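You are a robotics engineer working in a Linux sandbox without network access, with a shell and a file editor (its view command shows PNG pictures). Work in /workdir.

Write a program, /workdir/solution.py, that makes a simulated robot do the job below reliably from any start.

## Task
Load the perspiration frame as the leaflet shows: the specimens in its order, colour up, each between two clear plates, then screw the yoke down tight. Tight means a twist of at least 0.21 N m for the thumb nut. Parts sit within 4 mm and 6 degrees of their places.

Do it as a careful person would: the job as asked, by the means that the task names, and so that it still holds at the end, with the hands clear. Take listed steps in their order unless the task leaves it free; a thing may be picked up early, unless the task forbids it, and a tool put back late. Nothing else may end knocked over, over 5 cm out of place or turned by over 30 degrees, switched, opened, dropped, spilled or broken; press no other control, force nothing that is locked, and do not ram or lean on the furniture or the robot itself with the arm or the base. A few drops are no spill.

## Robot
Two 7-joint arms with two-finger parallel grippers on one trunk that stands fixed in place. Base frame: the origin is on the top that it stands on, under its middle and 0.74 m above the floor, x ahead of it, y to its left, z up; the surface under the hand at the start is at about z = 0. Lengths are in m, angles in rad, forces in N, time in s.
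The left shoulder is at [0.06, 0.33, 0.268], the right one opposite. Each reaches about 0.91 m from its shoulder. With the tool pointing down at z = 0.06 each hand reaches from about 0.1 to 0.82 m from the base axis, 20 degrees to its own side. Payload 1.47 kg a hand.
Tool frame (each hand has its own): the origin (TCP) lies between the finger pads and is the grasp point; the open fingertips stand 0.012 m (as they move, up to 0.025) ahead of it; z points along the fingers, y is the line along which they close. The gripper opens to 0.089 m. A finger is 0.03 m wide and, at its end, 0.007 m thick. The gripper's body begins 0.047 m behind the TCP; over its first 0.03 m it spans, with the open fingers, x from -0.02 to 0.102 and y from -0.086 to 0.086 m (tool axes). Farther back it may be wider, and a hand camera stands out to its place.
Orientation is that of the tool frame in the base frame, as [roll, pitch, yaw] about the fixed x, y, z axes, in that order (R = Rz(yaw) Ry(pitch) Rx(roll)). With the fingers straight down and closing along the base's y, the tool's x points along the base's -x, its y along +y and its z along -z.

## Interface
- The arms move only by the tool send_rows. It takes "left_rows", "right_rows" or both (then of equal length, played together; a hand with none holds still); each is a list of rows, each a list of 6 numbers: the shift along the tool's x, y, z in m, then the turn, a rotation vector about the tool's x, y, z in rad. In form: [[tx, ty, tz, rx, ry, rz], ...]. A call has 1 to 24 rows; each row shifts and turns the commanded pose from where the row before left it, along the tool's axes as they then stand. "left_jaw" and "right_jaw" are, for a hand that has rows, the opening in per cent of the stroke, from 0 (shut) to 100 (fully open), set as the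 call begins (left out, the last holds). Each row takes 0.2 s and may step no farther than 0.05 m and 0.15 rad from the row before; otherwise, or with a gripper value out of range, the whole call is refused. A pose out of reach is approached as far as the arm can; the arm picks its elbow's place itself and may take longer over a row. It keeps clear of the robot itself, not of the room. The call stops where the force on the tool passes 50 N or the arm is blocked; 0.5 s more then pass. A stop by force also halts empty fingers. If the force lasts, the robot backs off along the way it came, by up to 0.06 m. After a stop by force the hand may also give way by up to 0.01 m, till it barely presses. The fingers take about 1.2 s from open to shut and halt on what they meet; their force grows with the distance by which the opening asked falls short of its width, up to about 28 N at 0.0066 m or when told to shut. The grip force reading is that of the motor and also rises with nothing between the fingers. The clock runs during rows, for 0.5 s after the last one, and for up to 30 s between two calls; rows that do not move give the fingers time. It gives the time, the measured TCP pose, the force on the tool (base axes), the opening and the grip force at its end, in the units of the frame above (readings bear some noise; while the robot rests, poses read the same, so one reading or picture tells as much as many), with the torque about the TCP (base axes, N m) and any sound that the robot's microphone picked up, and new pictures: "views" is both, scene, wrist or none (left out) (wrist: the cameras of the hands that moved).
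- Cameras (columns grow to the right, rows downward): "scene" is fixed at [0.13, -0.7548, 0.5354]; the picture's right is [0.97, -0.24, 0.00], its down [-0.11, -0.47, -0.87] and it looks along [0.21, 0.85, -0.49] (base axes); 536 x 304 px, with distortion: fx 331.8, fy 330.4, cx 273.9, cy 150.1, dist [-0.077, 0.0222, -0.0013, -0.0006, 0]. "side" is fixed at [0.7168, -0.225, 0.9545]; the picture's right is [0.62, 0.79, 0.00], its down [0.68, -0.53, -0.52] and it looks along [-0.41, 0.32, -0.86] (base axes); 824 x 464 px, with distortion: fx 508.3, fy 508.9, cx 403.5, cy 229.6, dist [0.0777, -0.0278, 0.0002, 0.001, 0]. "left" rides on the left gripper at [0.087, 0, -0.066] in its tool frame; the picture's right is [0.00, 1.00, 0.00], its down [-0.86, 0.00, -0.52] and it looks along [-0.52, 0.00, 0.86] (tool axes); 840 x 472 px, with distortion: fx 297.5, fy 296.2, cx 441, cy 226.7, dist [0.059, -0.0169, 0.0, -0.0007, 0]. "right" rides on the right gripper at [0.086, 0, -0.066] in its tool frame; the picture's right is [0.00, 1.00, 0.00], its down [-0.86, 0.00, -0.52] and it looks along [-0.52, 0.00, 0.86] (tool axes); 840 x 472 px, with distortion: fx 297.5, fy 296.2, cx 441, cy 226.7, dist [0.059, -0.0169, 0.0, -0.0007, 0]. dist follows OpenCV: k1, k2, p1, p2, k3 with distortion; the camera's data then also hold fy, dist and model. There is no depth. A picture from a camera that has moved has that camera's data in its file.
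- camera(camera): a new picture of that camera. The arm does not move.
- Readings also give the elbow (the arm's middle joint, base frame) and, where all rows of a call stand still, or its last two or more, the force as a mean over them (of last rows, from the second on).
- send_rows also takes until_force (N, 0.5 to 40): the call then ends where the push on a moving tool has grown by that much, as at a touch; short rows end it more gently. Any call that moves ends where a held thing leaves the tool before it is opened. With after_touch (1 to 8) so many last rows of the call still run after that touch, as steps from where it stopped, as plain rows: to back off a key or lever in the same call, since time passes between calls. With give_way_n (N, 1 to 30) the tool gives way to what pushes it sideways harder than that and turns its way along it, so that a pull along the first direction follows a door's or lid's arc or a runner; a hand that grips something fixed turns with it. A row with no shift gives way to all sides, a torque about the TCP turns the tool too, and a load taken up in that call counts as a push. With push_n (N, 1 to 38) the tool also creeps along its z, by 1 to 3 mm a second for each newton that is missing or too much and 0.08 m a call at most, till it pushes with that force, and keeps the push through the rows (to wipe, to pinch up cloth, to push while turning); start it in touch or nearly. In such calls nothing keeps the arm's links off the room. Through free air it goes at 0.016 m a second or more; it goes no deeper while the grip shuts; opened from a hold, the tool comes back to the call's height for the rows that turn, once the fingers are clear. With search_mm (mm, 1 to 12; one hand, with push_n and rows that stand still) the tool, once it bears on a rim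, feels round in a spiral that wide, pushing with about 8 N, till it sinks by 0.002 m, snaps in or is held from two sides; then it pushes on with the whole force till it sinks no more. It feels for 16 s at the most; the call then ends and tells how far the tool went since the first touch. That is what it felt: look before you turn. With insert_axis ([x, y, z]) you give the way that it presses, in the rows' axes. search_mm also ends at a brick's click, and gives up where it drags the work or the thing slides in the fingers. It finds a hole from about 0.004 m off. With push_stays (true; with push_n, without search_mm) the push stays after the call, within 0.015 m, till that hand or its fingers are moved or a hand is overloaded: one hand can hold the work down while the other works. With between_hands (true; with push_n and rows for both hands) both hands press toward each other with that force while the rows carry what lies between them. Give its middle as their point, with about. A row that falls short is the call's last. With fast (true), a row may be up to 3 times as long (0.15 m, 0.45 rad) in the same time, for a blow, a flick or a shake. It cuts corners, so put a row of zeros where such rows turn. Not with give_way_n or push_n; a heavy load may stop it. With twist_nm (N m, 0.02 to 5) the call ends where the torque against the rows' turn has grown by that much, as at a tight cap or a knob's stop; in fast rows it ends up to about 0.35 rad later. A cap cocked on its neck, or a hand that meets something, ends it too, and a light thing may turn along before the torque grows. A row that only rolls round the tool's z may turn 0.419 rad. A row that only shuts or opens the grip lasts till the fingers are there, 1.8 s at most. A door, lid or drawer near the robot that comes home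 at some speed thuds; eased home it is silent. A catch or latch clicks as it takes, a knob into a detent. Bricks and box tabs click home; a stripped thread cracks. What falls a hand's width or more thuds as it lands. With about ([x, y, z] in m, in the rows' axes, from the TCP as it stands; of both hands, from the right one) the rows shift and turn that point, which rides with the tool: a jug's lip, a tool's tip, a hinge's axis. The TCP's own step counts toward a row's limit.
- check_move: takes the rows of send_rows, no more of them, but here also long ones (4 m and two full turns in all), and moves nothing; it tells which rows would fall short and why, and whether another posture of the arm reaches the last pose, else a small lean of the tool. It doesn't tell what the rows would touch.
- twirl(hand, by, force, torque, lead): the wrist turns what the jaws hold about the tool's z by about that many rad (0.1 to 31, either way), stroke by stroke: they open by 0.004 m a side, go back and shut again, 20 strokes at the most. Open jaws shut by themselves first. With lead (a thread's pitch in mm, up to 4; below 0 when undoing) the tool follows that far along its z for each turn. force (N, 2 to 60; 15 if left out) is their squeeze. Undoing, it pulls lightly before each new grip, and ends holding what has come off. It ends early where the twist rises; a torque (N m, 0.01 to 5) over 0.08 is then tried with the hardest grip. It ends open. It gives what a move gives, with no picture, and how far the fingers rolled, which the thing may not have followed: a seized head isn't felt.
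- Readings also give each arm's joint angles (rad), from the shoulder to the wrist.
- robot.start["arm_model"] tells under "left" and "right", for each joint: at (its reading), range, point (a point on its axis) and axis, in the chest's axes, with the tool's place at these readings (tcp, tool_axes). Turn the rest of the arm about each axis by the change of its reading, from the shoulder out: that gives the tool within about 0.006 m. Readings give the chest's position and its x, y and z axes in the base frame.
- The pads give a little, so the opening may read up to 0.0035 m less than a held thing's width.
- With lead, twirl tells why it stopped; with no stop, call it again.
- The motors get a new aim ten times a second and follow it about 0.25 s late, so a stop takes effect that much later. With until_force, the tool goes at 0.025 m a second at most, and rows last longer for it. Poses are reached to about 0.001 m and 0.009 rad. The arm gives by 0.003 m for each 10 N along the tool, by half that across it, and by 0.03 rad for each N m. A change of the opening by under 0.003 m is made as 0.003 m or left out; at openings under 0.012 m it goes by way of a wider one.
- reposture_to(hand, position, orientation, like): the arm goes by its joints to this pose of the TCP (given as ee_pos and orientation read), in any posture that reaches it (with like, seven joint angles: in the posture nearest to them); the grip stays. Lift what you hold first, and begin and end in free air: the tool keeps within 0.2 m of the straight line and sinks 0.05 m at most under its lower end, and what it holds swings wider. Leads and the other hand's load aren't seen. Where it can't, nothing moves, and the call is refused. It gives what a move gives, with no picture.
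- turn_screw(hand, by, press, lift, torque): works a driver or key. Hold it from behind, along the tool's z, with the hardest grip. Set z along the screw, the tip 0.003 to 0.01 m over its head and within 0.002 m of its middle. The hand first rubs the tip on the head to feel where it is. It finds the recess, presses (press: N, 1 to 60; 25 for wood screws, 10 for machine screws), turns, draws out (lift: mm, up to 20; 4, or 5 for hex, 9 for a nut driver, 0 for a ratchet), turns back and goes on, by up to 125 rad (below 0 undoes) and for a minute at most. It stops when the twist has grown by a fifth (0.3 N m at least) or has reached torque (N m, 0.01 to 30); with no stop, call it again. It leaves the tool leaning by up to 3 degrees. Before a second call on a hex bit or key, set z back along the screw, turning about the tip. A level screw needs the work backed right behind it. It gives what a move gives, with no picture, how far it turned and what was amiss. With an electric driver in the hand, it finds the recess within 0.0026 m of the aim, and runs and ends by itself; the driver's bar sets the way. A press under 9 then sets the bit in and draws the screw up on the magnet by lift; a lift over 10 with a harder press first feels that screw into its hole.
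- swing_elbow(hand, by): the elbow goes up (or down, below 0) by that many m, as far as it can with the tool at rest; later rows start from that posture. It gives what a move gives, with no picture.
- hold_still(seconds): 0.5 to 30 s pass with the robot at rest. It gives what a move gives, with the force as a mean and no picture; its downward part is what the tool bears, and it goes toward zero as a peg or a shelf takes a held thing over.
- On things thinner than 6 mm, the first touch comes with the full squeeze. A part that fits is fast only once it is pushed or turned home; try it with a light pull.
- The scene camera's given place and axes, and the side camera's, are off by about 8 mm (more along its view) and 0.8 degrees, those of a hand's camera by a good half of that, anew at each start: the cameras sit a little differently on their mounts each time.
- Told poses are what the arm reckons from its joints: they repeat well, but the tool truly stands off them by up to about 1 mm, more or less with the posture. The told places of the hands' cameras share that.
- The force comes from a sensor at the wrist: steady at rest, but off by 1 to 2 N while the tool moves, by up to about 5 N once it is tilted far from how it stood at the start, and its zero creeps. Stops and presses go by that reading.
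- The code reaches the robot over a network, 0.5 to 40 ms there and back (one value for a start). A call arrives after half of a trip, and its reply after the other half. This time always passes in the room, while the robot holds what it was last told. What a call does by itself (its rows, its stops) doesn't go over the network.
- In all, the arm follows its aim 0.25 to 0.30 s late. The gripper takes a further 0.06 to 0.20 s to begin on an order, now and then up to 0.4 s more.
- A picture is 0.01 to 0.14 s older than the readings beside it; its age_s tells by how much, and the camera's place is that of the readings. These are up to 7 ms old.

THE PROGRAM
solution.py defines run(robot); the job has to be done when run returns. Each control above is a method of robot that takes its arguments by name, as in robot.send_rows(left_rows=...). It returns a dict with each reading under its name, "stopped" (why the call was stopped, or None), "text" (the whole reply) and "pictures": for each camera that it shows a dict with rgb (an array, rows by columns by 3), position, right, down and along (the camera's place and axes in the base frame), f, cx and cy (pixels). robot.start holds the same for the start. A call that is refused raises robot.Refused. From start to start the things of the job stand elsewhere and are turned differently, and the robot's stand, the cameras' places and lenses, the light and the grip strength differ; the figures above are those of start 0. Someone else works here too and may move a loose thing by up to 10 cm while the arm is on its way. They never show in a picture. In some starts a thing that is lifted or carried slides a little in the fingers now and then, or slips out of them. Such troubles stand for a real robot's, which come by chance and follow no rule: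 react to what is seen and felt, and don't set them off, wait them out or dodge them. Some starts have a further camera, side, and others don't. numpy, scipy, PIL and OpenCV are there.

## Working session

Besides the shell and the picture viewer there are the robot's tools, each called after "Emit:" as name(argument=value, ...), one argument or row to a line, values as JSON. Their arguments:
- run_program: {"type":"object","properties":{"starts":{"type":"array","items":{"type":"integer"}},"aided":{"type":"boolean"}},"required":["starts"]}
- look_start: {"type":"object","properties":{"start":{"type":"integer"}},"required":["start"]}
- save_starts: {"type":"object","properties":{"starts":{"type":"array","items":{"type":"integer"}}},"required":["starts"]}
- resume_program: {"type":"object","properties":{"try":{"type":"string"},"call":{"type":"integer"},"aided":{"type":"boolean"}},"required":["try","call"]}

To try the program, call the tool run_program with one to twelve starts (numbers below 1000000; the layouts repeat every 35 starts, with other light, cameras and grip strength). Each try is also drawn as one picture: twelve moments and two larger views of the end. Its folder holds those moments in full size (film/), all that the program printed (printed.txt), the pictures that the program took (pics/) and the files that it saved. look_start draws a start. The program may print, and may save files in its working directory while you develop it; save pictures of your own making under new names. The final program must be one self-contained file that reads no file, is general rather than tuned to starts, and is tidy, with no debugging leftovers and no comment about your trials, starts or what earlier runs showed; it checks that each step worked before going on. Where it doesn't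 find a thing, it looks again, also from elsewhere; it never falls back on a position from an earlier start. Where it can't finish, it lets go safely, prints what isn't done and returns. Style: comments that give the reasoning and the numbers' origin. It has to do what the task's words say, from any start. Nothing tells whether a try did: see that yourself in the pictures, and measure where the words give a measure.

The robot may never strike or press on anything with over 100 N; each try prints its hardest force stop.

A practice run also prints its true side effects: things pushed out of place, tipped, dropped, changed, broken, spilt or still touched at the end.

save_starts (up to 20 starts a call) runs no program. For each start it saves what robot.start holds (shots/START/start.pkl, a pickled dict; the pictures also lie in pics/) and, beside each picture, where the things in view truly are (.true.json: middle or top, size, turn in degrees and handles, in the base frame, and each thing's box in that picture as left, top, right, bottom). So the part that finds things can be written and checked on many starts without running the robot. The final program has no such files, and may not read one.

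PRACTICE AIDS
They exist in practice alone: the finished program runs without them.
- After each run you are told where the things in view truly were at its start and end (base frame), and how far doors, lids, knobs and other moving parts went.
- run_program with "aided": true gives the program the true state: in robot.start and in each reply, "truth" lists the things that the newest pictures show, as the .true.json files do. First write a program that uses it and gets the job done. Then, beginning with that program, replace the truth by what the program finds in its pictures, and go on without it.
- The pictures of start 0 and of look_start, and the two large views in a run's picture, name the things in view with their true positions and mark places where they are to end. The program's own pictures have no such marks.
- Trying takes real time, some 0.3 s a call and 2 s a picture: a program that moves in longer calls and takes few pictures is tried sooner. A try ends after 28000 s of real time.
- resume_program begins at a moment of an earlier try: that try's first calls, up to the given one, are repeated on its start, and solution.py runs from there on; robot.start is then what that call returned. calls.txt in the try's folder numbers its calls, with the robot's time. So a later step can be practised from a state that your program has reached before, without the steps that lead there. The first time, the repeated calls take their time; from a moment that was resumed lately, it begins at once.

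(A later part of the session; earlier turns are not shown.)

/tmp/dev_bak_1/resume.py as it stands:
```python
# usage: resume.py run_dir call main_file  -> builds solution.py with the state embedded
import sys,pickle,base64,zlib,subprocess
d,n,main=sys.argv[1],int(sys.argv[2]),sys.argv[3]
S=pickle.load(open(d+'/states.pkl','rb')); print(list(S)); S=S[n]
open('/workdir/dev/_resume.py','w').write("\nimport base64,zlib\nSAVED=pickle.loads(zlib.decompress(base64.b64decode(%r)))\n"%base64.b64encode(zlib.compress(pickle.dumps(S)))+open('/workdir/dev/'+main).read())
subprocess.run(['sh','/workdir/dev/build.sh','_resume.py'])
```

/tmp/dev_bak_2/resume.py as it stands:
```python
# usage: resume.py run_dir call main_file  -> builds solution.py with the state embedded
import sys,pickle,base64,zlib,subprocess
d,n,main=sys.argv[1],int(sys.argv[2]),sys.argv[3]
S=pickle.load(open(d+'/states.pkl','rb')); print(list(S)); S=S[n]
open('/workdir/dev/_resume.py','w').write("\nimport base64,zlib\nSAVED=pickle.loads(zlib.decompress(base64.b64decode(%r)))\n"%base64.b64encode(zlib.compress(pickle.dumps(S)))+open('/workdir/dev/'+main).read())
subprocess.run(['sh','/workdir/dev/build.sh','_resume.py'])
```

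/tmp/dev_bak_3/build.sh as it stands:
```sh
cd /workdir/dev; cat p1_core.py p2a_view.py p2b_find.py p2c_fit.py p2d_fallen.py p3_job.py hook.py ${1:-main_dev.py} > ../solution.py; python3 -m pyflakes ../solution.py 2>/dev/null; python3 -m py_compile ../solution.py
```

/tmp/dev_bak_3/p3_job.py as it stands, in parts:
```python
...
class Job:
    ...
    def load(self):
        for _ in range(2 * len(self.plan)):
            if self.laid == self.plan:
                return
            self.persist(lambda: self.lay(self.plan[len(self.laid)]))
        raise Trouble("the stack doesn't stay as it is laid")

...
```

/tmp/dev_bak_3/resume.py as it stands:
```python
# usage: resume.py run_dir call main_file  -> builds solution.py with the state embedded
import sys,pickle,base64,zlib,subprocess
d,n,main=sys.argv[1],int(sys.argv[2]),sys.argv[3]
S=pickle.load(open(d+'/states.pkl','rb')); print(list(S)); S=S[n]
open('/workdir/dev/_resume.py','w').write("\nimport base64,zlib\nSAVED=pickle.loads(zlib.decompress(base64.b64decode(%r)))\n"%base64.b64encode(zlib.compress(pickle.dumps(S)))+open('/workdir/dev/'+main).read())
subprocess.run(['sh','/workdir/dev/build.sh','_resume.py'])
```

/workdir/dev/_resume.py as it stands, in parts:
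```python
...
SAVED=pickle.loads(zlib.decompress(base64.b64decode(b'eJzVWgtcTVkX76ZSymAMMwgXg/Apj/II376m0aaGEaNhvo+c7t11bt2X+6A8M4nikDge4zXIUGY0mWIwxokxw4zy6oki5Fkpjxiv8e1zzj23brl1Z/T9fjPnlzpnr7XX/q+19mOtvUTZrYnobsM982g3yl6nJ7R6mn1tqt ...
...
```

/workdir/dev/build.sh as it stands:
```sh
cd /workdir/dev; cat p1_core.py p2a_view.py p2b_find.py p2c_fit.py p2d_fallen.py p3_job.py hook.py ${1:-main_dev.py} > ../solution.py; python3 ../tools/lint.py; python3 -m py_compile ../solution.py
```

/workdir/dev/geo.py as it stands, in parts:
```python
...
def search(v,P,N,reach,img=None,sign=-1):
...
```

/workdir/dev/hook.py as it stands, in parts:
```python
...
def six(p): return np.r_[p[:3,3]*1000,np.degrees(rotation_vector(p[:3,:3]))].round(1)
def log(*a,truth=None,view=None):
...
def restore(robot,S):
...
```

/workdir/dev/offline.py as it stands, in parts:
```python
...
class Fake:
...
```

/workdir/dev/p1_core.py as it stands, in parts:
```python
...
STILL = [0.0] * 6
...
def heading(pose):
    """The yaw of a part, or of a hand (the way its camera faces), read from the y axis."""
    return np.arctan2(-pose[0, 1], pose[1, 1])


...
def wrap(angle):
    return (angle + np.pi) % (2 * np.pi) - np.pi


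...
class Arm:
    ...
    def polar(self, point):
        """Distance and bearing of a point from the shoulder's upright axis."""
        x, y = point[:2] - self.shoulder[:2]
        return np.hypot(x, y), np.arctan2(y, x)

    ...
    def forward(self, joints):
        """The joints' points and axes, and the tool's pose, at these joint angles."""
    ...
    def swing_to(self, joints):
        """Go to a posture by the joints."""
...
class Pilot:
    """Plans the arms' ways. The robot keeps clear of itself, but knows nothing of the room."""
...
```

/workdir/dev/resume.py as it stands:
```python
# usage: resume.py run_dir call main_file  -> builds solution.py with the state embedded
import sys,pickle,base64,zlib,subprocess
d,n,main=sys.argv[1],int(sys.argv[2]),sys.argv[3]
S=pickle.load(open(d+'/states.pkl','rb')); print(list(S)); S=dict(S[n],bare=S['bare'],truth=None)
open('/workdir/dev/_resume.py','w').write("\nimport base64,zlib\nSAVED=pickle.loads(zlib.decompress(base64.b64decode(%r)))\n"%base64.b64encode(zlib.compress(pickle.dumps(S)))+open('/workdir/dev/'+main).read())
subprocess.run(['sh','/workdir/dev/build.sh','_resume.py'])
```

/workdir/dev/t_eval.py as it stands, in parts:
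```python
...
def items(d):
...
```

```bash
cd /workdir; python3 - <<'E'
import pickle,numpy as np
T=pickle.load(open('tools/allt.pkl','rb'))
print(type(T), list(T)[:3] if isinstance(T,dict) else len(T))
sh={'L':np.array([.06,.33]),'R':np.array([.06,-.33])}
for k in sorted(T):
    t=T[k]; t=list(t.values()) if isinstance(t,dict) else t
    out=[]
    for x in t:
        c=np.array(x['centre'][:2]); r={s:np.linalg.norm(c-p) for s,p in sh.items()}
        if x['name']=='frame base': fr='frame (%.2f,%.2f) yaw %d rL %.2f rR %.2f'%(*c,x['yaw'],r['L'],r['R'])
        elif x['name'] in('acrylic plate','pressure plate','yoke bar','thumb nut','webbing specimen'):
            ok=[s for s in r if .22<r[s]<.70]
            if not ok: out.append('%s %.2f/%.2f'%(x['name'][:5],r['L'],r['R']))
    print(k,fr,out)
E
```

```text
<class 'dict'> [0, 1, 2]
0 frame (0.30,0.10) yaw -125 rL 0.33 rR 0.49 ['acryl 0.17/0.70', 'acryl 0.17/0.78']
1 frame (0.19,-0.01) yaw 87 rL 0.36 rR 0.35 ['acryl 0.16/0.71', 'webbi 0.73/0.21']
2 frame (0.18,0.11) yaw 54 rL 0.25 rR 0.45 ['acryl 0.15/0.73', 'acryl 0.20/0.82']
3 frame (0.28,-0.23) yaw -180 rL 0.60 rR 0.24 ['webbi 0.73/0.16', 'webbi 0.81/0.22']
4 frame (0.53,-0.11) yaw 104 rL 0.64 rR 0.51 ['webbi 0.87/0.79', 'webbi 0.92/0.87', 'webbi 0.82/0.72', 'thumb 0.72/0.76']
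5 frame (0.40,0.13) yaw -179 rL 0.40 rR 0.57 ['acryl 0.17/0.74']
6 frame (0.28,0.17) yaw -169 rL 0.27 rR 0.54 ['acryl 0.19/0.73', 'acryl 0.21/0.81']
7 frame (0.26,0.10) yaw -99 rL 0.31 rR 0.47 ['acryl 0.20/0.78']
8 frame (0.38,0.19) yaw 114 rL 0.35 rR 0.61 []
9 frame (0.32,0.19) yaw 79 rL 0.29 rR 0.58 []
10 frame (0.46,-0.15) yaw -7 rL 0.63 rR 0.44 ['webbi 0.80/0.75', 'webbi 0.87/0.82']
11 frame (0.17,0.09) yaw -23 rL 0.26 rR 0.44 ['acryl 0.18/0.75']
12 frame (0.24,0.12) yaw 165 rL 0.28 rR 0.48 ['acryl 0.16/0.77', 'acryl 0.22/0.86']
13 frame (0.25,0.14) yaw -168 rL 0.27 rR 0.50 ['acryl 0.19/0.73']
14 frame (0.25,0.10) yaw -135 rL 0.30 rR 0.47 ['acryl 0.17/0.75', 'acryl 0.21/0.83']
15 frame (0.18,0.15) yaw 159 rL 0.22 rR 0.49 ['acryl 0.17/0.77']
16 frame (0.29,0.20) yaw -54 rL 0.27 rR 0.57 ['acryl 0.17/0.75']
17 frame (0.32,0.19) yaw 73 rL 0.29 rR 0.58 ['acryl 0.17/0.76']
18 frame (0.38,0.20) yaw -12 rL 0.34 rR 0.61 []
19 frame (0.28,0.24) yaw 77 rL 0.24 rR 0.62 ['acryl 0.15/0.75', 'acryl 0.21/0.84']
20 frame (0.33,-0.21) yaw 21 rL 0.60 rR 0.30 ['yoke  0.80/0.17']
21 frame (0.24,0.26) yaw -72 rL 0.19 rR 0.62 ['acryl 0.18/0.79']
22 frame (0.43,-0.00) yaw 3 rL 0.50 rR 0.50 ['acryl 0.73/0.88', 'acryl 0.87/0.77']
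23 frame (0.23,0.07) yaw 0 rL 0.32 rR 0.43 ['acryl 0.17/0.73']
24 frame (0.21,-0.19) yaw 176 rL 0.54 rR 0.20 []
25 frame (0.29,0.22) yaw -86 rL 0.25 rR 0.59 ['acryl 0.16/0.73', 'acryl 0.20/0.82']
26 frame (0.22,0.26) yaw 145 rL 0.17 rR 0.62 ['acryl 0.13/0.78', 'acryl 0.22/0.87']
27 frame (0.29,0.12) yaw -94 rL 0.32 rR 0.51 ['acryl 0.16/0.75', 'acryl 0.20/0.83']
28 frame (0.17,0.16) yaw -173 rL 0.21 rR 0.50 []
29 frame (0.19,0.19) yaw 121 rL 0.19 rR 0.54 []
30 frame (0.31,0.11) yaw 118 rL 0.33 rR 0.51 ['acryl 0.20/0.76']
31 frame (0.27,0.10) yaw 42 rL 0.31 rR 0.48 []
32 frame (0.24,-0.21) yaw 155 rL 0.57 rR 0.22 ['webbi 0.75/0.19', 'webbi 0.82/0.22']
33 frame (0.38,0.15) yaw -179 rL 0.37 rR 0.58 ['acryl 0.19/0.70']
34 frame (0.39,-0.20) yaw 178 rL 0.63 rR 0.35 ['webbi 0.76/0.18']
```

```bash
cd /workdir; awk '$1>=44 && $1<=84' runs/026_start15/trace.txt | cut -c1-190; echo; awk '$1>=44 && $1<=68' runs/026_start21/trace.txt | cut -c1-190
```

```text
44 send l 1 {'left_jaw': 56.24288688643001} t81.9 [433.7 540.3  33. ] [0.  0.  0.4] gap 57.9 [-0.58  0.23  0.07  2.4  -0.03  0.52 -0.27] 
45 send l 5 {} t83.5 [433.5 541.1 139.9] [ 0.   0.  -0.3] gap 57.9 [-0.58 -0.01  0.06  2.32 -0.    0.83 -0.3 ] 
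47 send l 24 {} t90.3 [181.8 148.  122.6] [ 0.   0.  -0.2] gap 57.9 [ 0.01 -1.35  0.99  2.93  0.96  1.47 -0.18] 
49 send l 3 {} t91.8 [180.6 148.5 114.9] [ 0.1  0.1 -0.2] gap 57.9 [-0.03 -1.42  1.05  2.94  1.03  1.53 -0.22] 
50 send l 3 {'until_force': 12} t93.0 [180.6 148.4 115. ] [ 0.2  0.  -0.3] gap 57.9 [-0.03 -1.42  1.05  2.94  1.03  1.53 -0.22] 
51 send l 3 {'until_force': 12} t94.1 [180.6 148.4 115. ] [ 0.1  0.1 -0.4] gap 57.9 [-0.03 -1.42  1.05  2.94  1.03  1.53 -0.22] 
52 send l 3 {'until_force': 12} t94.9 [180.6 148.4 115. ] [ 0.1  0.1 -0.3] gap 57.9 [-0.03 -1.42  1.05  2.94  1.03  1.53 -0.22] 
53 send l 3 {'until_force': 12} t95.6 [180.6 148.4 115. ] [ 0.1  0.  -0.4] gap 57.9 [-0.03 -1.42  1.05  2.94  1.03  1.53 -0.22] 
54 send l 3 {'until_force': 12} t96.4 [180.6 148.4 115. ] [ 0.   0.1 -0.3] gap 57.9 [-0.03 -1.42  1.05  2.94  1.03  1.53 -0.22] 
55 send l 3 {'until_force': 12} t97.1 [180.6 148.4 115. ] [ 0.   0.1 -0.3] gap 57.9 [-0.03 -1.42  1.05  2.94  1.03  1.53 -0.22] 
56 send l 3 {'until_force': 12} t97.8 [180.6 148.4 115. ] [ 0.   0.  -0.5] gap 57.9 [-0.03 -1.42  1.05  2.94  1.03  1.53 -0.22] 
57 send l 3 {'until_force': 12} t98.6 [180.6 148.4 115. ] [ 0.1  0.1 -0.4] gap 57.9 [-0.03 -1.42  1.05  2.94  1.03  1.53 -0.22] 
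58 send l 3 {'until_force': 12} t99.3 [180.6 148.4 115. ] [ 0.2  0.  -0.3] gap 57.9 [-0.03 -1.42  1.05  2.94  1.03  1.53 -0.22] 
59 send l 3 {'until_force': 12} t100.1 [180.6 148.4 115. ] [ 0.2  0.1 -0.4] gap 57.9 [-0.03 -1.42  1.05  2.94  1.03  1.53 -0.22] 
60 send l 3 {'until_force': 12} t100.8 [180.6 148.4 115. ] [ 0.1  0.  -0.4] gap 57.9 [-0.03 -1.42  1.05  2.94  1.03  1.53 -0.22] 
61 send l 3 {'until_force': 12} t101.5 [180.6 148.4 115. ] [ 0.1  0.  -0.3] gap 57.9 [-0.03 -1.42  1.05  2.94  1.03  1.53 -0.22] 
62 send l 3 {'until_force': 12} t102.3 [180.6 148.4 115. ] [ 0.1  0.1 -0.3] gap 57.9 [-0.03 -1.42  1.05  2.94  1.03  1.53 -0.22] 
63 send l 3 {'until_force': 12} t103.0 [180.6 148.4 115. ] [ 0.1  0.1 -0.4] gap 57.9 [-0.03 -1.42  1.05  2.94  1.03  1.53 -0.22] 
64 send l 3 {'until_force': 12} t103.8 [180.6 148.4 115. ] [ 0.1  0.1 -0.3] gap 57.9 [-0.03 -1.42  1.05  2.94  1.03  1.53 -0.22] 
65 send l 3 {'until_force': 12} t104.5 [180.6 148.4 115. ] [ 0.2  0.2 -0.4] gap 57.9 [-0.03 -1.42  1.05  2.94  1.03  1.53 -0.22] 
66 send l 3 {'until_force': 12} t105.2 [180.6 148.4 115. ] [ 0.   0.1 -0.3] gap 57.9 [-0.03 -1.42  1.05  2.94  1.03  1.53 -0.22] 
67 send l 4 {'until_force': 12} t106.0 [180.6 148.4 115. ] [ 0.   0.  -0.3] gap 57.9 [-0.03 -1.42  1.05  2.94  1.03  1.53 -0.22] 
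68 send l 4 {'until_force': 12} t106.7 [180.6 148.4 115. ] [ 0.2  0.  -0.4] gap 57.9 [-0.03 -1.42  1.05  2.94  1.03  1.53 -0.22] 
69 send l 4 {'until_force': 12} t107.5 [180.6 148.4 115. ] [ 0.1  0.1 -0.4] gap 57.9 [-0.03 -1.42  1.05  2.94  1.03  1.53 -0.22] 
70 send l 4 {'until_force': 12} t108.2 [180.6 148.4 115. ] [ 0.   0.  -0.3] gap 57.9 [-0.03 -1.42  1.05  2.94  1.03  1.53 -0.22] 
71 send l 4 {'until_force': 12} t109.0 [180.6 148.4 115. ] [ 0.   0.  -0.3] gap 57.9 [-0.03 -1.42  1.05  2.94  1.03  1.53 -0.22] 
72 send l 4 {'until_force': 12} t109.7 [180.6 148.4 115. ] [ 0.   0.  -0.3] gap 57.9 [-0.03 -1.42  1.05  2.94  1.03  1.53 -0.22] 
73 send l 4 {'until_force': 12} t110.4 [180.6 148.4 115. ] [ 0.   0.  -0.3] gap 57.9 [-0.03 -1.42  1.05  2.94  1.03  1.53 -0.22] 
74 send l 4 {'until_force': 12} t111.2 [180.6 148.4 115. ] [ 0.  -0.1 -0.3] gap 57.9 [-0.03 -1.42  1.05  2.94  1.03  1.53 -0.22] 
75 send l 4 {'until_force': 12} t111.9 [180.6 148.4 115. ] [ 0.  -0.1 -0.4] gap 57.9 [-0.03 -1.42  1.05  2.94  1.03  1.53 -0.22] 
76 send l 4 {'until_force': 12} t112.7 [180.6 148.4 115. ] [ 0.  -0.1 -0.3] gap 57.9 [-0.03 -1.42  1.05  2.94  1.03  1.53 -0.22] 
77 send l 4 {'until_force': 12} t113.4 [180.6 148.4 115. ] [ 0.1  0.  -0.3] gap 57.9 [-0.03 -1.42  1.05  2.94  1.03  1.53 -0.22] 
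78 send l 4 {'until_force': 12} t114.2 [180.6 148.4 115. ] [ 0.  -0.1 -0.4] gap 57.9 [-0.03 -1.42  1.05  2.94  1.03  1.53 -0.22] 
79 send l 4 {'until_force': 12} t114.9 [180.6 148.4 115. ] [ 0.1 -0.1 -0.3] gap 57.9 [-0.03 -1.42  1.05  2.94  1.03  1.53 -0.22] 
80 send l 4 {'until_force': 12} t115.7 [180.6 148.4 115. ] [ 0.  -0.1 -0.2] gap 57.9 [-0.03 -1.42  1.05  2.94  1.03  1.53 -0.22] 
81 send l 4 {'until_force': 12} t116.4 [180.6 148.4 115. ] [ 0.  -0.1 -0.4] gap 57.9 [-0.03 -1.42  1.05  2.94  1.03  1.53 -0.22] 
82 send l 8 {'until_force': 12} t118.5 [180.8 148.1 140.2] [-0.1  0.1 -0.4] gap 57.9 [-0.05 -1.42  0.95  2.89  0.94  1.57 -0.21] 
83 send l 4 {} t119.9 [180.8 148.2 140.1] [ 0.1  0.2 -0.4] gap 57.9 [-0.05 -1.42  0.95  2.89  0.94  1.57 -0.21] 

44 send l 1 {'left_jaw': 56.24254858958009} t81.0 [453.3 586.8  32.7] [ 0.3 -0.1  0.6] gap 57.9 [-0.85  0.35  0.27  2.24 -0.16  0.57 -0.58] 
45 send l 5 {} t82.5 [453.5 586.8 140.1] [ 0.2 -0.1 -0.3] gap 57.9 [-0.88  0.12  0.3   2.17 -0.04  0.85 -0.66] 
53 send l 13 {} t87.6 [328.3 367.2 230.2] [ 0.3 -0.2 -0.3] gap 57.9 [-0.66 -0.79  0.42  2.63  0.31  1.27 -0.06] 
56 send l 10 {} t90.5 [312.4 234.2 229.6] [ 0.2 -0.1 -0.3] gap 57.9 [-0.47 -0.93  0.65  2.61  0.52  1.38  0.23] 
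59 send l 10 {} t93.3 [312.5 232.9 230.6] [ 0.2  0.  -0.3] gap 57.9 [-0.47 -0.94  0.65  2.62  0.52  1.38  0.23] 
62 send l 10 {} t96.1 [313.4 233.5 230. ] [ 0.  -0.2 -0.3] gap 57.9 [-0.47 -0.93  0.65  2.61  0.52  1.38  0.23] 
65 send l 10 {} t99.0 [313.5 234.6 229.7] [ 0.1 -0.2 -0.2] gap 57.9 [-0.47 -0.93  0.65  2.62  0.52  1.38  0.23] 
67 send l 3 {'until_force': 12} t100.2 [313.5 234.6 229.6] [ 0.2 -0.2 -0.2] gap 57.9 [-0.47 -0.93  0.65  2.62  0.52  1.38  0.23] 
68 send l 4 {} t101.5 [313.5 234.6 229.6] [ 0.2 -0.1 -0.3] gap 57.9 [-0.47 -0.93  0.65  2.62  0.52  1.38  0.23] 
```

```bash
cd /workdir; ls runs/026_start15; sed -n '44,54p' runs/026_start15/calls.txt | cut -c1-400; echo; sed -n '50,60p' runs/026_start21/calls.txt | cut -c1-400
```

```text
calls.txt
film
film.png
log.pkl
log.txt
pics
printed.txt
solution.py
states.pkl
trace.txt
44 81.9 s send_rows
45 83.5 s send_rows
46 84.9 s check_move
47 90.3 s send_rows
48 90.3 s camera
49 91.8 s send_rows
50 93.0 s send_rows
51 94.1 s send_rows
52 94.9 s send_rows
53 95.6 s send_rows
54 96.4 s send_rows

50 83.5 s check_move
51 83.5 s check_move
52 84.4 s check_move
53 87.6 s send_rows
54 87.9 s check_move
55 90.5 s send_rows
56 90.8 s check_move
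57 93.3 s send_rows
58 93.6 s check_move
59 96.1 s send_rows
60 96.4 s check_move
```

```bash
cd /workdir; cat dev/r7.py; cat > dev/r8.py <<'E'

def run(robot):
    spy,job=restore(robot,SAVED)
    arm=job.pilot.arms[0]
    print(arm.joints, six(arm.pose))
    for q in ([-1.2,-0.64,1.09,2.26,-2.55,-1.27,1.47],[-1.21,0.64,2.05,2.26,2.55,-1.27,-0.14],[1.93,-0.64,-1.09,2.26,2.55,-1.27,-0.14]):
        try:
            arm.swing_to(np.array(q)); print('ok',arm.joints); break
        except robot.Refused as e: print('REFUSED',e)
    arm.pose
E
python3 dev/resume.py runs/026_start21 23 r8.py
```

```text
def run(robot):
    robot,job=restore(robot,SAVED); arm=job.pilot.arms[0]; arm.load=PLATE; job.stack=FRAME.thickness
    try:
        home=at_height(arm.pose,.17)
        def err(goal): return six(inverse(goal)@arm.pose)
        for mode in ('plain','correct','integrate','half','plain4'):
            arm.move([shifted(home,z=.01)]); arm.move([home]); say('---',mode,err(home)); cmd=arm.pose; goal=home
            for k in range(10):
                d=.004 if mode=='plain4' else .0012
                prev,goal=goal,shifted(goal,z=-d)
                if mode.startswith('plain'): arm.send(as_rows(prev,[goal])+[STILL]*2)
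                elif mode=='correct': arm.move([goal])
                elif mode=='half':
                    e=inverse(prev)@arm.pose; h=prev@nudge(.4*np.r_[e[:3,3],rotation_vector(e[:3,:3])]); arm.send(as_rows(h,[goal])+[STILL]*2)
                else: arm.send(as_rows(prev,[goal]))
                say(err(goal),arm.force,arm.joints)
        for k in range(4):
            arm.send([STILL]*3); say('still',err(goal),arm.force)
        for k in range(5):
            arm.send([[.0003,0,0,0,0,0]]+[STILL]*2); say('x+.3',err(goal),arm.force)
        for k in range(5):
            arm.send([[-.0003,0,0,0,0,0]]+[STILL]*2); say('x-.3',err(goal),arm.force)
        for k in range(5):
            arm.send([[0,.0003,0,0,0,0]]+[STILL]*2); say('y+.3',err(goal),arm.force)
        for k in range(5):
            arm.send([[0,-.0003,0,0,0,0]]+[STILL]*2); say('y-.3',err(goal),arm.force)
    finally: robot.save()
[23, 'bare', 85, 242, 291, 302, 313, 361]
```

Emit:
resume_program(
  try="026_start21",
  call=53,
  aided=true,
)

```text
start 21: the program ran to its end; ended at 88 s after 3 calls; force stops 0; side effects: pf plate4 is still touched; picture: runs/027_start21/film.png
truly, at the start (base frame, m): frame base middle [0.239, 0.262, 0.045], turned -72.0 degrees; acrylic plate middle [0.197, 0.446, 0.015], turned -13.0 degrees; webbing specimen middle [0.38, -0.04, 0.013], turned -3.0 degrees; acrylic plate middle [0.217, 0.533, 0.015], turned -13.0 degrees; webbing specimen middle [0.388, 0.106, 0.013], turned -3.0 degrees; acrylic plate middle [0.237, 0.621, 0.015], turned -13.0 degrees; webbing specimen middle [0.375, -0.113, 0.013], turned -3.0 degrees; acrylic plate middle [0.443, 0.497, 0.015], turned -6.0 degrees; webbing specimen middle [0.384, 0.033, 0.013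], turned -3.0 degrees; acrylic plate middle [0.452, 0.586, 0.015], turned -6.0 degrees; pressure plate middle [0.433, 0.407, 0.023], turned -6.0 degrees; yoke bar middle [0.367, 0.258, 0.004], turned 92.0 degrees; thumb nut middle [0.484, 0.195, 0.008], turned -31.0 degrees; thumb nut middle [0.541, -0.103, 0.008], turned 80.0 degrees; plate rest middle [0.382, -0.004, 0.006], turned -93.0 degrees; plate rest middle [0.443, 0.497, 0.006], turned -96.0 degrees
truly, at the end (base frame, m): frame base middle [0.239, 0.262, 0.045], turned -72.0 degrees; acrylic plate middle [0.197, 0.446, 0.015], turned -13.0 degrees; webbing specimen middle [0.38, -0.04, 0.013], turned -3.0 degrees; acrylic plate middle [0.217, 0.533, 0.015], turned -13.0 degrees; webbing specimen middle [0.388, 0.106, 0.013], turned -3.0 degrees; acrylic plate middle [0.237, 0.621, 0.015], turned -13.0 degrees; webbing specimen middle [0.375, -0.113, 0.013], turned -3.0 degrees; acrylic plate middle [0.443, 0.497, 0.015], turned -6.0 degrees; webbing specimen middle [0.384, 0.033, 0.013], turned -3.0 degrees; acrylic plate middle [0.327, 0.367, 0.212], turned 22.0 degrees; pressure plate middle [0.433, 0.407, 0.023], turned -6.0 degrees; yoke bar middle [0.367, 0.258, 0.004], turned 92.0 degrees; thumb nut middle [0.484, 0.195, 0.008], turned -31.0 degrees; thumb nut middle [0.541, -0.103, 0.008], turned 80.0 degrees; plate rest middle [0.443, 0.497, 0.006], turned -96.0 degrees; plate rest middle [0.217, 0.533, 0.006], turned -103.0 degrees
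[-0.66 -0.79  0.42  2.63  0.31  1.27 -0.06] [328.1 367.3 230.2 176.6  34.3  -0.3]
REFUSED it found no way there; nothing moved
REFUSED it found no way there; nothing moved
REFUSED it found no way there; nothing moved
```

```bash
cd /workdir; python3 - <<'E'
import glob,re
for d in sorted(glob.glob('runs/02[1-6]_start*')):
    try: T={int(l.split()[0]):l for l in open(d+'/trace.txt')}
    except: T={}
    for l in open(d+'/log.txt'):
        m=re.match(r'\[(\d+)\]   reposture (\w+) (.*)',l)
        if m:
            n=int(m[1]); nx=[k for k in sorted(T) if n<k<=n+6 and ' repo ' in T[k]]
            if nx:
                k=nx[0]; pv=[j for j in sorted(T) if j<k and T[j].split()[2]==m[2][0]][-1]
                f=lambda s: re.search(r't\d+\.\d (\[.*?\]).*gap (\S+) (\[.*?\])',s).groups()
                print(d[5:],k,'OK',f(T[pv]),'->',f(T[k])[::2])
            else: print(d[5:],n,'--' if T else '??',m[3])
E
```

```text
Traceback (most recent call last):
  File "<stdin>", line 5, in <module>
FileNotFoundError: [Errno 2] No such file or directory: 'runs/021_start1/log.txt'
```

```bash
cd /workdir; python3 - <<'E'
import glob,re
for d in sorted(glob.glob('runs/02[5-6]_start*')):
    try: T={int(l.split()[0]):l for l in open(d+'/trace.txt')}
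    except: T={}
    for l in open(d+'/log.txt'):
        m=re.match(r'\[(\d+)\]   reposture (\w+) (.*)',l)
        if m:
            n=int(m[1]); nx=[k for k in sorted(T) if n<k<=n+3 and ' repo ' in T[k]]
            if nx:
                k=nx[0]; pv=[j for j in sorted(T) if j<k and T[j].split()[2]==m[2][0]][-1]
                f=lambda s: re.search(r't\d+\.\d (\[.*?\]).*gap (\S+) (\[.*?\])',s).groups()
                print(d[5:],k,'OK',*f(T[pv]),'->',*f(T[k])[::2])
            else: print(d[5:],n,'--' if T else '??',m[3])
E
```

```text
Traceback (most recent call last):
  File "<stdin>", line 12, in <module>
  File "<stdin>", line 11, in <lambda>
AttributeError: 'NoneType' object has no attribute 'groups'
```

```bash
cd /workdir; cat > tools/repo.py <<'E'
import glob,re,sys
for d in sorted(glob.glob('runs/'+sys.argv[1]+'_start*')):
    try: T={int(l.split()[0]):l for l in open(d+'/trace.txt')}
    except: continue
    for l in open(d+'/log.txt'):
        m=re.match(r'\[(\d+)\]   reposture (\w+) (.*)',l)
        if m:
            n=int(m[1]); nx=[k for k in sorted(T) if n<k<=n+3 and ' repo ' in T[k]]
            if nx:
                k=nx[0]; pv=[j for j in sorted(T) if j<k and T[j].split()[2]==m[2][0]][-1]
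                f=lambda s: re.search(r' t\d+\.\d (\[.*?\]).*gap (\S+) (\[.*?\])',s).groups()
                print(d[5:],k,'OK',*f(T[pv]),'->',*f(T[k])[::2])
            else: print(d[5:],n,'--',m[3])
E
head -3 runs/025_start1/trace.txt; python3 tools/repo.py 026
```

```text
1 send r 4 {'right_jaw': 100.0} t1.4 [379.5 -97.1 379.9] [0.2 0.  0.3] gap 88.8 
2 repo r 0 {} t3.1 [ 399.7 -270.1  380.6] [-0.2 -0.2  0.6] gap 88.8 
4 repo r 0 {} t5.6 [ 399.9 -270.   380.3] [-0.1 -0.1  0. ] gap 88.8 
026_start10 145 OK [ 327.2 -382.2  231.3] 88.8 [ 0.01 -0.72 -0.17  2.64 -0.12  1.22 -2.68] -> [ 316.7 -247.1  230.3] [ 0.18 -0.73  0.12  2.65  0.08  1.22  2.58]
026_start10 154 OK [ 312.4 -235.3  231.5] 88.8 [ 0.27 -0.72  0.07  2.64  0.06  1.23  2.93] -> [ 312.5 -235.   230.2] [ 0.32 -0.72  0.04  2.64  0.02  1.22  0.34]
026_start20 413 -- [-2.4   0.65  2.05  2.26  2.55 -1.27 -1.24]
026_start20 419 OK [ 242.2 -529.7  229.8] 71.6 [-2.25  1.75  2.35  2.5  -1.01  2.17 -2.65] -> [ 241.7 -529.8  230.2] [-2.38 -0.62  1.09  2.26 -2.57 -1.26  0.38]
026_start20 510 OK [ 272.9 -229.3  229.9] 44.3 [-1.36 -1.12  0.96  2.44 -2.33 -1.58  2.93] -> [ 303.4 -213.3  230.3] [-1.01 -0.53  1.07  2.24 -2.65 -1.21  2.6 ]
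026_start21 51 -- [-1.2  -0.64  1.09  2.26 -2.55 -1.27  1.47]
026_start21 54 -- [-1.2  -0.64  1.09  2.26 -2.55 -1.27 -1.67]
026_start21 57 -- [-1.21  0.64  2.05  2.26  2.55 -1.27 -0.14]
026_start21 60 -- [ 1.93 -0.64 -1.09  2.26  2.55 -1.27 -0.14]
026_start21 63 -- [ 1.94  0.64 -2.05  2.26 -2.55 -1.27  1.47]
026_start22 288 OK [324.4 276.2 230.7] 88.8 [ 1.76 -1.58 -0.84  2.52 -0.94  1.98 -2.41] -> [324.8 275.5 230.2] [ 0.41 -0.73 -0.17  2.64 -0.12  1.23  0.33]
026_start22 370 -- [ 0.06 -0.73  0.13  2.64  0.09  1.22  2.64]
026_start22 384 OK [ 320.4 -258.8  230.7] 88.8 [ 0.12 -0.73  0.12  2.64  0.09  1.22  2.92] -> [ 320.8 -260.2  230.1] [ 0.09 -0.73  0.14  2.64  0.1   1.22  0.3 ]
026_start26 51 -- [-1.19 -0.66  1.09  2.26 -2.54 -1.28  2.13]
026_start26 54 -- [-1.18  0.66  2.05  2.26  2.54 -1.28 -2.59]
026_start26 57 -- [ 1.96 -0.66 -1.09  2.26  2.54 -1.28 -2.59]
026_start26 60 -- [ 1.95  0.66 -2.05  2.26 -2.54 -1.28  2.13]
026_start26 62 -- [-1.19 -0.66  1.09  2.26 -2.54 -1.28 -1.01]
026_start26 101 -- [-1.2  -0.66  1.09  2.26 -2.54 -1.28  2.12]
026_start26 104 -- [ 1.96 -0.66 -1.09  2.27  2.54 -1.28 -2.59]
026_start26 107 -- [-1.18  0.66  2.05  2.26  2.54 -1.28 -2.59]
026_start26 110 -- [ 1.95  0.66 -2.05  2.26 -2.54 -1.28  2.12]
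026_start26 112 -- [-1.19 -0.66  1.09  2.26 -2.54 -1.28 -1.02]
026_start26 644 -- [ 1.97 -0.65 -1.09  2.27  2.55 -1.27  0.56]
026_start26 649 -- [ 1.99  0.65 -2.06  2.27 -2.55 -1.27 -0.98]
026_start26 652 -- [-1.17  0.65  2.06  2.27  2.55 -1.27  0.56]
026_start26 655 -- [-1.15 -0.65  1.09  2.26 -2.55 -1.27 -0.98]
026_start26 658 -- [ 1.96 -0.67 -1.09  2.27  2.53 -1.28 -2.59]
026_start4 25 OK [328.7 361.4 229.8] 88.8 [-0.04 -0.72 -0.07  2.65 -0.05  1.22  2.83] -> [310.4 229.5 229.5] [ 0.   -0.76  0.32  2.64  0.23  1.24 -1.68]
026_start4 154 OK [ 247.3 -135.   231. ] 88.8 [ 2.67  1.29 -2.3   2.56  0.8   1.69  2.58] -> [ 318.  -249.4  230. ] [ 0.27 -0.72  0.03  2.65  0.02  1.22 -0.05]
```

```bash
cd /workdir; cat > dev/t_near.py <<'E'
import sys; sys.path.insert(0,'/workdir/dev')
from t_show import *
st=pickle.load(open('shots/0/start.pkl','rb')); P=Pilot(Fake(st)); A={a.side:a for a in P.arms}
for d in sorted(glob.glob('runs/02[1456]_start*')):
    L=pickle.load(open(d+'/log.pkl','rb'))
    for l in L:
        if l['tag']=='size_up' and l['cam'] in A:
            a=A[l['cam']]; q=np.array(l['state'][a.side+'_joint angles']); pts,ax,t=a.forward(q); r,b=a.polar(t[:3,3])
            if r<.235 and t[2,3]<.1: print(d[5:],l['n'],a.side[0],'r %.3f z %.3f face %.1f'%(r,t[2,3],wrap(heading(t)-b)),q,'wrist %.3f'%np.linalg.norm(pts[4]-a.shoulder))
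E
python3 dev/t_near.py | head -50; grep -h reposture runs/025_start*/log.txt | head -20
```

```text
021_start2 136 l r 0.152 z 0.064 face 2.8 [-1.38 -0.35  0.76  2.86 -2.7  -0.59  2.14] wrist 0.223
021_start2 188 l r 0.146 z 0.063 face -2.9 [ 1.35 -0.46 -0.83  2.91  2.56 -0.64 -2.05] wrist 0.208
021_start3 158 r r 0.165 z 0.065 face 0.6 [ 0.75 -0.34 -0.89  2.82  2.66 -0.61  0.05] wrist 0.235
021_start6 83 r r 0.228 z 0.065 face 2.1 [ 1.29 -0.61 -0.55  3.06 -0.49  0.68  1.37] wrist 0.164
021_start7 140 l r 0.167 z 0.064 face -2.8 [ 2.17  0.56 -2.08  2.88 -2.36 -0.73  2.43] wrist 0.218
021_start7 178 r r 0.234 z 0.065 face 3.1 [ 0.43 -0.59 -0.58  3.04 -0.51  0.68  0.4 ] wrist 0.170
024_start1 212 l r 0.216 z 0.063 face 0.7 [ 1.22 -0.69 -0.63  3.09 -0.59  0.74 -2.02] wrist 0.155
024_start1 258 r r 0.214 z 0.065 face -0.2 [ 0.41 -0.8  -0.84  3.07 -0.79  0.85 -2.42] wrist 0.159
024_start1 365 l r 0.164 z 0.063 face 2.9 [-1.24 -0.33  0.85  2.82 -2.68 -0.59  2.28] wrist 0.233
024_start2 189 l r 0.204 z 0.063 face 2.4 [-0.67 -0.71 -0.24  3.16 -0.24  0.7  -0.64] wrist 0.135
024_start2 274 l r 0.148 z 0.063 face -2.9 [ 1.94  0.7  -2.12  2.96 -2.28 -0.81  2.19] wrist 0.194
024_start2 342 l r 0.152 z 0.063 face 2.8 [ 1.58  0.45 -2.26  2.89 -2.54 -0.64  1.92] wrist 0.214
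024_start3 162 r r 0.167 z 0.065 face 0.6 [ 1.06 -0.58 -1.07  2.87  2.35 -0.74  0.46] wrist 0.219
024_start5 203 l r 0.190 z 0.064 face -2.5 [-0.9  -0.59  1.21  2.81 -2.29 -0.76  2.65] wrist 0.239
024_start5 281 l r 0.174 z 0.063 face -0.4 [ 0.44 -1.75 -1.31  3.14 -1.32  1.75 -2.77] wrist 0.141
024_start6 103 r r 0.228 z 0.065 face 2.1 [ 1.31 -0.62 -0.56  3.06 -0.51  0.69  1.4 ] wrist 0.164
024_start6 295 l r 0.207 z 0.063 face 2.7 [-0.11 -0.89 -0.91  3.09 -0.88  0.92  0.16] wrist 0.154
024_start6 312 l r 0.209 z 0.063 face 2.7 [-0.11 -0.87 -0.92  3.08 -0.87  0.91  0.13] wrist 0.157
024_start7 224 l r 0.198 z 0.063 face -0.7 [ 0.4  -1.72 -1.35  3.05 -1.36  1.74 -2.92] wrist 0.166
024_start7 280 r r 0.234 z 0.065 face 3.1 [ 0.42 -0.58 -0.57  3.04 -0.5   0.67  0.39] wrist 0.169
025_start1 213 l r 0.216 z 0.063 face 0.7 [ 1.27 -0.71 -0.7   3.08 -0.65  0.76 -1.99] wrist 0.157
025_start1 260 r r 0.214 z 0.065 face -0.2 [ 0.41 -0.81 -0.84  3.08 -0.8   0.85 -2.42] wrist 0.158
025_start1 369 l r 0.164 z 0.063 face 2.9 [-1.29 -0.36  0.89  2.83 -2.64 -0.6   2.23] wrist 0.231
025_start4 361 l r 0.228 z 0.063 face -0.5 [ 0.56 -0.64  0.69  3.05  0.62  0.71  2.21] wrist 0.166
025_start6 103 r r 0.228 z 0.066 face 2.1 [ 1.3  -0.61 -0.55  3.05 -0.48  0.7   1.38] wrist 0.165
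025_start6 298 l r 0.206 z 0.062 face 2.7 [-0.11 -0.89 -0.91  3.09 -0.88  0.92  0.17] wrist 0.154
025_start6 370 l r 0.188 z 0.063 face 0.0 [ 0.6  -1.6  -1.29  3.09 -1.29  1.61 -2.26] wrist 0.155
026_start20 424 r r 0.171 z 0.056 face -1.0 [-2.08 -0.29  0.98  2.8  -2.68 -0.56  0.42] wrist 0.240
026_start22 85 l r 0.198 z 0.066 face -3.1 [ 1.93 -1.21 -1.13  3.08 -1.11  1.24  0.74] wrist 0.158
026_start22 251 l r 0.212 z 0.065 face 0.3 [ 2.3  -1.07 -1.12  3.04 -1.08  1.11 -2.08] wrist 0.168
026_start22 340 l r 0.212 z 0.065 face 2.8 [ 0.44 -0.72  0.52  3.12  0.52  0.73 -0.68] wrist 0.147
[361]   reposture left [-1.49 -0.42  1.04  2.23 -2.75 -1.16  2.42]
[493]   reposture left [ 0.88 -0.72  0.01  2.65  0.01  1.22 -2.25]
[22]   reposture left [-0.04 -0.77  0.35  2.64  0.25  1.25 -1.7 ]
[108]   reposture right [ 0.26 -0.72  0.04  2.65  0.03  1.22 -0.03]
[299]   reposture right [ 0.12 -0.72  0.02  2.65  0.02  1.22 -0.01]
[366]   reposture left [-0.06 -0.89  0.6   2.62  0.47  1.35  2.3 ]
[368]   reposture left [-0.06 -0.89  0.6   2.62  0.47  1.35  2.3 ]
[370]   reposture left [-0.06 -0.89  0.6   2.62  0.47  1.35  2.3 ]
[371]   reposture left [-0.06 -0.89  0.6   2.62  0.47  1.35  1.3 ]
[372]   reposture left [-0.68 -0.95  0.67  2.61  0.54  1.39  1.2 ]
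[373]   reposture left [-0.06 -0.89  0.6   2.62  0.47  1.35 -1.99]
[374]   reposture left [-0.68 -0.95  0.67  2.61  0.54  1.39  2.2 ]
[376]   reposture left [-0.06 -0.89  0.6   2.62  0.47  1.35  2.3 ]
[377]   reposture left [-0.06 -0.89  0.6   2.62  0.47  1.35  1.3 ]
[378]   reposture left [-0.68 -0.95  0.67  2.61  0.54  1.39  1.2 ]
[379]   reposture left [-0.06 -0.89  0.6   2.62  0.47  1.35 -1.99]
[380]   reposture left [-0.68 -0.95  0.67  2.61  0.54  1.39  2.2 ]
[382]   reposture left [-0.06 -0.89  0.6   2.62  0.47  1.35  2.3 ]
[383]   reposture left [-0.06 -0.89  0.6   2.62  0.47  1.35  1.3 ]
[384]   reposture left [-0.68 -0.95  0.67  2.61  0.54  1.39  1.2 ]
```

```bash
cd /workdir; cat > dev/r8.py <<'E'

def run(robot):
    spy,job=restore(robot,SAVED)
    arm=job.pilot.arms[0]
    print(arm.joints, six(arm.pose))
    r=robot.send_rows(left_rows=[[0,0,.0012,0,0,0],STILL,STILL],until_force=12); print(r['text'][:600]); print([k for k in r])
    for d in (.0012,.006,.02,.045,.08):
        print(d,robot.check_move(left_rows=[[0,0,d,0,0,0]])['text'][:400])
    r=robot.send_rows(left_rows=[[0,0,.0012,0,0,0],STILL,STILL]); print(r['text'][:300])
    r=robot.send_rows(left_rows=[[0,0,.012,0,0,0],STILL,STILL]); print(r['text'][:300],r['left_joint angles'])
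E
python3 dev/resume.py runs/026_start15 23 r8.py
```

```text
[23, 'bare', 178, 194, 206, 225, 243, 262, 280, 299, 317, 336, 354, 373, 392, 414, 432, 451, 469, 488, 506, 525, 543, 562, 581, 603, 621, 640, 658, 677, 695, 714, 733, 751, 770, 792, 810, 829, 847, 866, 884, 903, 921, 940, 959]
```

Emit:
resume_program(
  try="026_start15",
  call=49,
)

```text
start 15: the program ran to its end; ended at 95 s after 8 calls; force stops 0; side effects: pf plate4 is still touched; picture: runs/028_start15/film.png
truly, at the start (base frame, m): frame base middle [0.181, 0.148, 0.045], turned 159.0 degrees; acrylic plate middle [0.188, 0.343, 0.015], turned -4.0 degrees; webbing specimen middle [0.184, -0.153, 0.013], turned -21.0 degrees; acrylic plate middle [0.194, 0.433, 0.015], turned -4.0 degrees; webbing specimen middle [0.236, -0.016, 0.013], turned -21.0 degrees; acrylic plate middle [0.201, 0.522, 0.015], turned -4.0 degrees; webbing specimen middle [0.159, -0.221, 0.013], turned -21.0 degrees; acrylic plate middle [0.453, 0.453, 0.015], turned 12.0 degrees; webbing specimen middle [0.21, -0.085, 0.013], turned -21.0 degrees; acrylic plate middle [0.433, 0.541, 0.015], turned 12.0 degrees; pressure plate middle [0.472, 0.365, 0.023], turned 12.0 degrees; yoke bar middle [0.45, 0.064, 0.004], turned -74.0 degrees; thumb nut middle [0.365, -0.221, 0.008], turned 147.0 degrees; thumb nut middle [0.458, 0.239, 0.008], turned -40.0 degrees; leaflet middle [0.646, 0.058, 0.133], turned -92.0 degrees; plate rest middle [0.453, 0.453, 0.006], turned -78.0 degrees
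truly, at the end (base frame, m): frame base middle [0.181, 0.148, 0.045], turned 159.0 degrees; acrylic plate middle [0.188, 0.343, 0.015], turned -4.0 degrees; webbing specimen middle [0.184, -0.153, 0.013], turned -21.0 degrees; acrylic plate middle [0.194, 0.433, 0.015], turned -4.0 degrees; webbing specimen middle [0.236, -0.016, 0.013], turned -21.0 degrees; acrylic plate middle [0.201, 0.522, 0.015], turned -4.0 degrees; webbing specimen middle [0.159, -0.221, 0.013], turned -21.0 degrees; acrylic plate middle [0.453, 0.453, 0.015], turned 12.0 degrees; webbing specimen middle [0.21, -0.085, 0.013], turned -21.0 degrees; acrylic plate middle [0.18, 0.149, 0.096], turned -21.0 degrees; pressure plate middle [0.472, 0.365, 0.023], turned 12.0 degrees; yoke bar middle [0.45, 0.064, 0.004], turned -74.0 degrees; thumb nut middle [0.365, -0.221, 0.008], turned 147.0 degrees; thumb nut middle [0.458, 0.239, 0.008], turned -40.0 degrees; plate rest middle [0.197, -0.119, 0.006], turned -111.0 degrees; plate rest middle [0.194, 0.433, 0.006], turned -94.0 degrees
[-0.03 -1.42  1.05  2.94  1.03  1.53 -0.22] [ 180.7  148.5  114.9 -176.9   32.8   -0. ]
t: 93.0
left_ee_pos: [0.1807, 0.1484, 0.115]
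left_orientation: [-3.14, 0.0, -0.367]
left_ft_force: [0.2, 0.0, -0.3]
left_mean force: [0.1, 0.03, -0.33]
left_torque: [0.01, 0.03, 0.0]
left_finger_gap: 0.0579
left_finger_force: 27.6
left_joint angles: [-0.028, -1.422, 1.049, 2.936, 1.03, 1.527, -0.216]
left_elbow: [-0.225, 0.277, 0.3369]
right_ee_pos: [0.2331, -0.6694, 0.2402]
right_orientation: [3.14, -0.002, 2.783]
right_ft_force: [-0.5, -0.3, 0.1]
right_mean force: [-0.68, -0.25, 0.16]
right_torque: [0.05, -0.07, 0.0]
right_finger_gap: 0.089
right_finger_force: 0.0
right_joint angles: [-0.428
['stopped', 'text', 't', 'left_ee_pos', 'left_orientation', 'left_ft_force', 'left_mean force', 'left_torque', 'left_finger_gap', 'left_finger_force', 'left_joint angles', 'left_elbow', 'right_ee_pos', 'right_orientation', 'right_ft_force', 'right_mean force', 'right_torque', 'right_finger_gap', 'right_finger_force', 'right_joint angles', 'right_elbow', "left joints allow a turn about the tool's z of", 'chest position', 'chest axes', 'pictures']
0.0012 every row is in reach
0.006 left hand would fall short: row 1 (row 1: the arm would meet the robot's body; short by 0.006 m and 0.0 rad; another posture of the arm reaches the last pose)
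0.02 left hand would fall short: row 1 (row 1: the arm would meet the robot's body; short by 0.02 m and 0.0 rad; another posture of the arm reaches the last pose)
0.045 left hand would fall short: row 1 (row 1: the arm would meet the robot's body; short by 0.045 m and 0.0 rad; another posture of the arm reaches the last pose)
0.08 left hand would fall short: row 1 (row 1: the arm would meet the robot's body; short by 0.08 m and 0.0 rad; another posture of the arm reaches the last pose)
t: 94.3
left_ee_pos: [0.1807, 0.1484, 0.115]
left_orientation: [-3.14, 0.0, -0.367]
left_ft_force: [0.2, 0.1, -0.3]
left_mean force: [0.09, 0.03, -0.34]
left_torque: [-0.01, 0.03, -0.01]
left_finger_gap: 0.0579
left_finger_force: 27.5
left_joint angles: [-0.028, -1.422, 1.049, 2.936, 1.03, 1.527, -0
t: 95.0
left_ee_pos: [0.1807, 0.1484, 0.115]
left_orientation: [-3.14, 0.0, -0.367]
left_ft_force: [0.1, 0.0, -0.3]
left_torque: [0.0, 0.01, 0.0]
left_finger_gap: 0.0579
left_finger_force: 27.4
left_joint angles: [-0.028, -1.422, 1.049, 2.936, 1.03, 1.527, -0.216]
left_elbow: [-0.225, 0.277, 0.3369] [-0.028, -1.422, 1.049, 2.936, 1.03, 1.527, -0.216]
```

```bash
cd /workdir; cat dev/t_plan.py; sed -n 1,40p dev/t_fit.py; cat dev/offline.py
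```

```text
import sys,time; sys.path.insert(0,'/workdir/dev')
from offline import *
g=load_code(['p1_core.py','p2a_view.py','p2b_find.py','p2c_fit.py','p3_job.py','hook.py']); globals().update({k:v for k,v in g.items() if k[0]!='_'})
g['say']=print
def job_from(d,key=None):
    S=pickle.load(open(d+'/states.pkl','rb')); S=S[key or list(S)[-1]]
    st=dict(S['start']); r=Fake(st); r.Refused=ValueError
    for c,p in st['pictures'].items(): pass
    job=Job(r); K={k.name:k for k in KIT}
    job.pilot.arms[0].readings.update(S['readings'])
    job.wanted={K[k]:v for k,v in S['wanted'].items()}; job.parts=[Part(K[k],*r) for k,*r in S['parts']]
    job.laid=[K[k] for k in S.get('laid',[])]; job.plan=[K[k] for k in S.get('plan',[])]; job.homes=S.get('homes'); S['attrs'].pop('stack',0)
    vars(job).update(S['attrs']); job.pilot.set_room(S['leaflet'])
    for a,(m,c,t) in zip(job.pilot.arms,S['arms']): a.mount,a.calibrated,a.cast=m,c,t
    return job
def explain(P,arm,poses,gap):
    for q in arm.postures(poses[-1]):
        f=arm.follow(q,poses[::-1])
        if f is None: print('   ',q,'no follow'); continue
        other=np.vstack(P.other(arm).balls(P.other(arm).joints,STROKE))[:1]
        sl=[np.minimum(x-arm.low,arm.high-x) for x in f]; b=[arm.balls(x,gap) for x in f]
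        print('   ',q,'slack',np.min(sl,0).min().round(2),np.min(sl,0).argmin()+1,'room %.3f own %.3f'%(min(P.room_clearance(*x) for x in b),min(P.own_clearance(arm,*x,other) for x in b)),'cost %.2f'%P.judge(arm,f,gap,True))
if __name__=='__main__':
    for d,kind in(('runs/021_start2',PLATE),):
        job=job_from(d); P=job.pilot; print(P.arms[0].low,P.arms[0].high,six(P.leaflet),P.wall)
        for part in job.known(kind):
            print(six(part.pose))
            for turn in(0,np.pi):
                print(' turn',turn,job.elbow_room(pinch(part,turn),.072)); explain(P,P.arms[0],[at_height(pinch(part,turn),TRAVEL_Z),pinch(part,turn)],.072)
import sys,time; sys.path.insert(0,'/workdir/dev')
from offline import *
g=load_code(['p1_core.py','p2a_view.py','p2b_find.py','p2c_fit.py','p2d_fallen.py']); globals().update({k:v for k,v in g.items() if k[0]!='_'})
np.set_printoptions(precision=2,suppress=True,linewidth=160)
def draw(im,v,kind,pose,k=1):
    e=Edges(v,kind,pose,np.zeros(6)); o,w=e.offsets()
    for p,oo,ww,sh in zip(e.pixels,o,w,e.shown):
        c=(0,255,0) if abs(oo)<1.2 and ww>0.1 else (0,0,255) if sh else (255,0,0)
        cv2.circle(im,(int(round((p[0]+.5)*k-.5)),int(round((p[1]+.5)*k-.5))),1,c,-1)
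def six(p): return np.r_[p[:3,3]*1000,np.degrees(rotation_vector(p[:3,:3]))]
def old_views(d):
    L=pickle.load(open(d+'/log.pkl','rb')); st=pickle.load(open('/workdir/shots/0/start.pkl','rb')); rd=dict(st)
    arms={c:Arm(Fake(st),rd,c) for c in('left','right')}; out=[]
    for l in L:
        if l['cam'] in arms: rd.update(l['state']); v=View(arms[l['cam']],l); v.meta=l; out.append(v)
    return out
if __name__=='__main__':
    for d in('003','005','006'):
        try: print(d,[(i,v.meta['tag'],v.arm.side,v.camera[:3,3].round(2).tolist()) for i,v in enumerate(old_views(f'runs/{d}_start0'))])
        except Exception as e: print(d,e)
import sys,pickle,glob,json,os,numpy as np,cv2
sys.path.insert(0,'/workdir/tools')
from mont import mont
def load_code(parts):
    g={}; src=''.join(open('/workdir/dev/'+p).read() for p in parts); open('/tmp/_code.py','w').write(src); exec(compile(src,'/tmp/_code.py','exec'),g); return g
T=pickle.load(open('/workdir/tools/allt.pkl','rb'))
class Fake:
    def __init__(s,st): s.start=st
def start_views(g,s):
    st=pickle.load(open(f'/workdir/shots/{s}/start.pkl','rb')); r=Fake(st); rd=dict(st)
    return [g['View'](g['Arm'](r,rd,c),st['pictures'][c]) for c in('left','right')]
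def run_views(g,d,tag=None):
    L=pickle.load(open(d+'/log.pkl','rb')); st0=pickle.load(open('/workdir/shots/0/start.pkl','rb'))
    st=dict(L[0]['state']); st['arm_model']=st0['arm_model']; st['pictures']={l['cam']:l for l in L if l['k']==0}
    rd=dict(st); arms={c:g['Arm'](Fake(st),rd,c) for c in('left','right')}; out=[]
    for l in L:
        if l['cam'] not in arms or (tag and not l['tag'].startswith(tag)): continue
        fs=sorted(glob.glob(f"{d}/pics/*_{l['cam']}.png")); rgb=cv2.imread(fs[l['k']])[...,::-1]
        rd.update(l['state']); v=g['View'](arms[l['cam']],dict(l,rgb=rgb)); v.meta=l; v.file=fs[l['k']]; out.append(v)
    return out
def bgr(v): return np.clip(np.exp(v.log)-12,0,255).astype(np.uint8)[...,::-1].copy()
```

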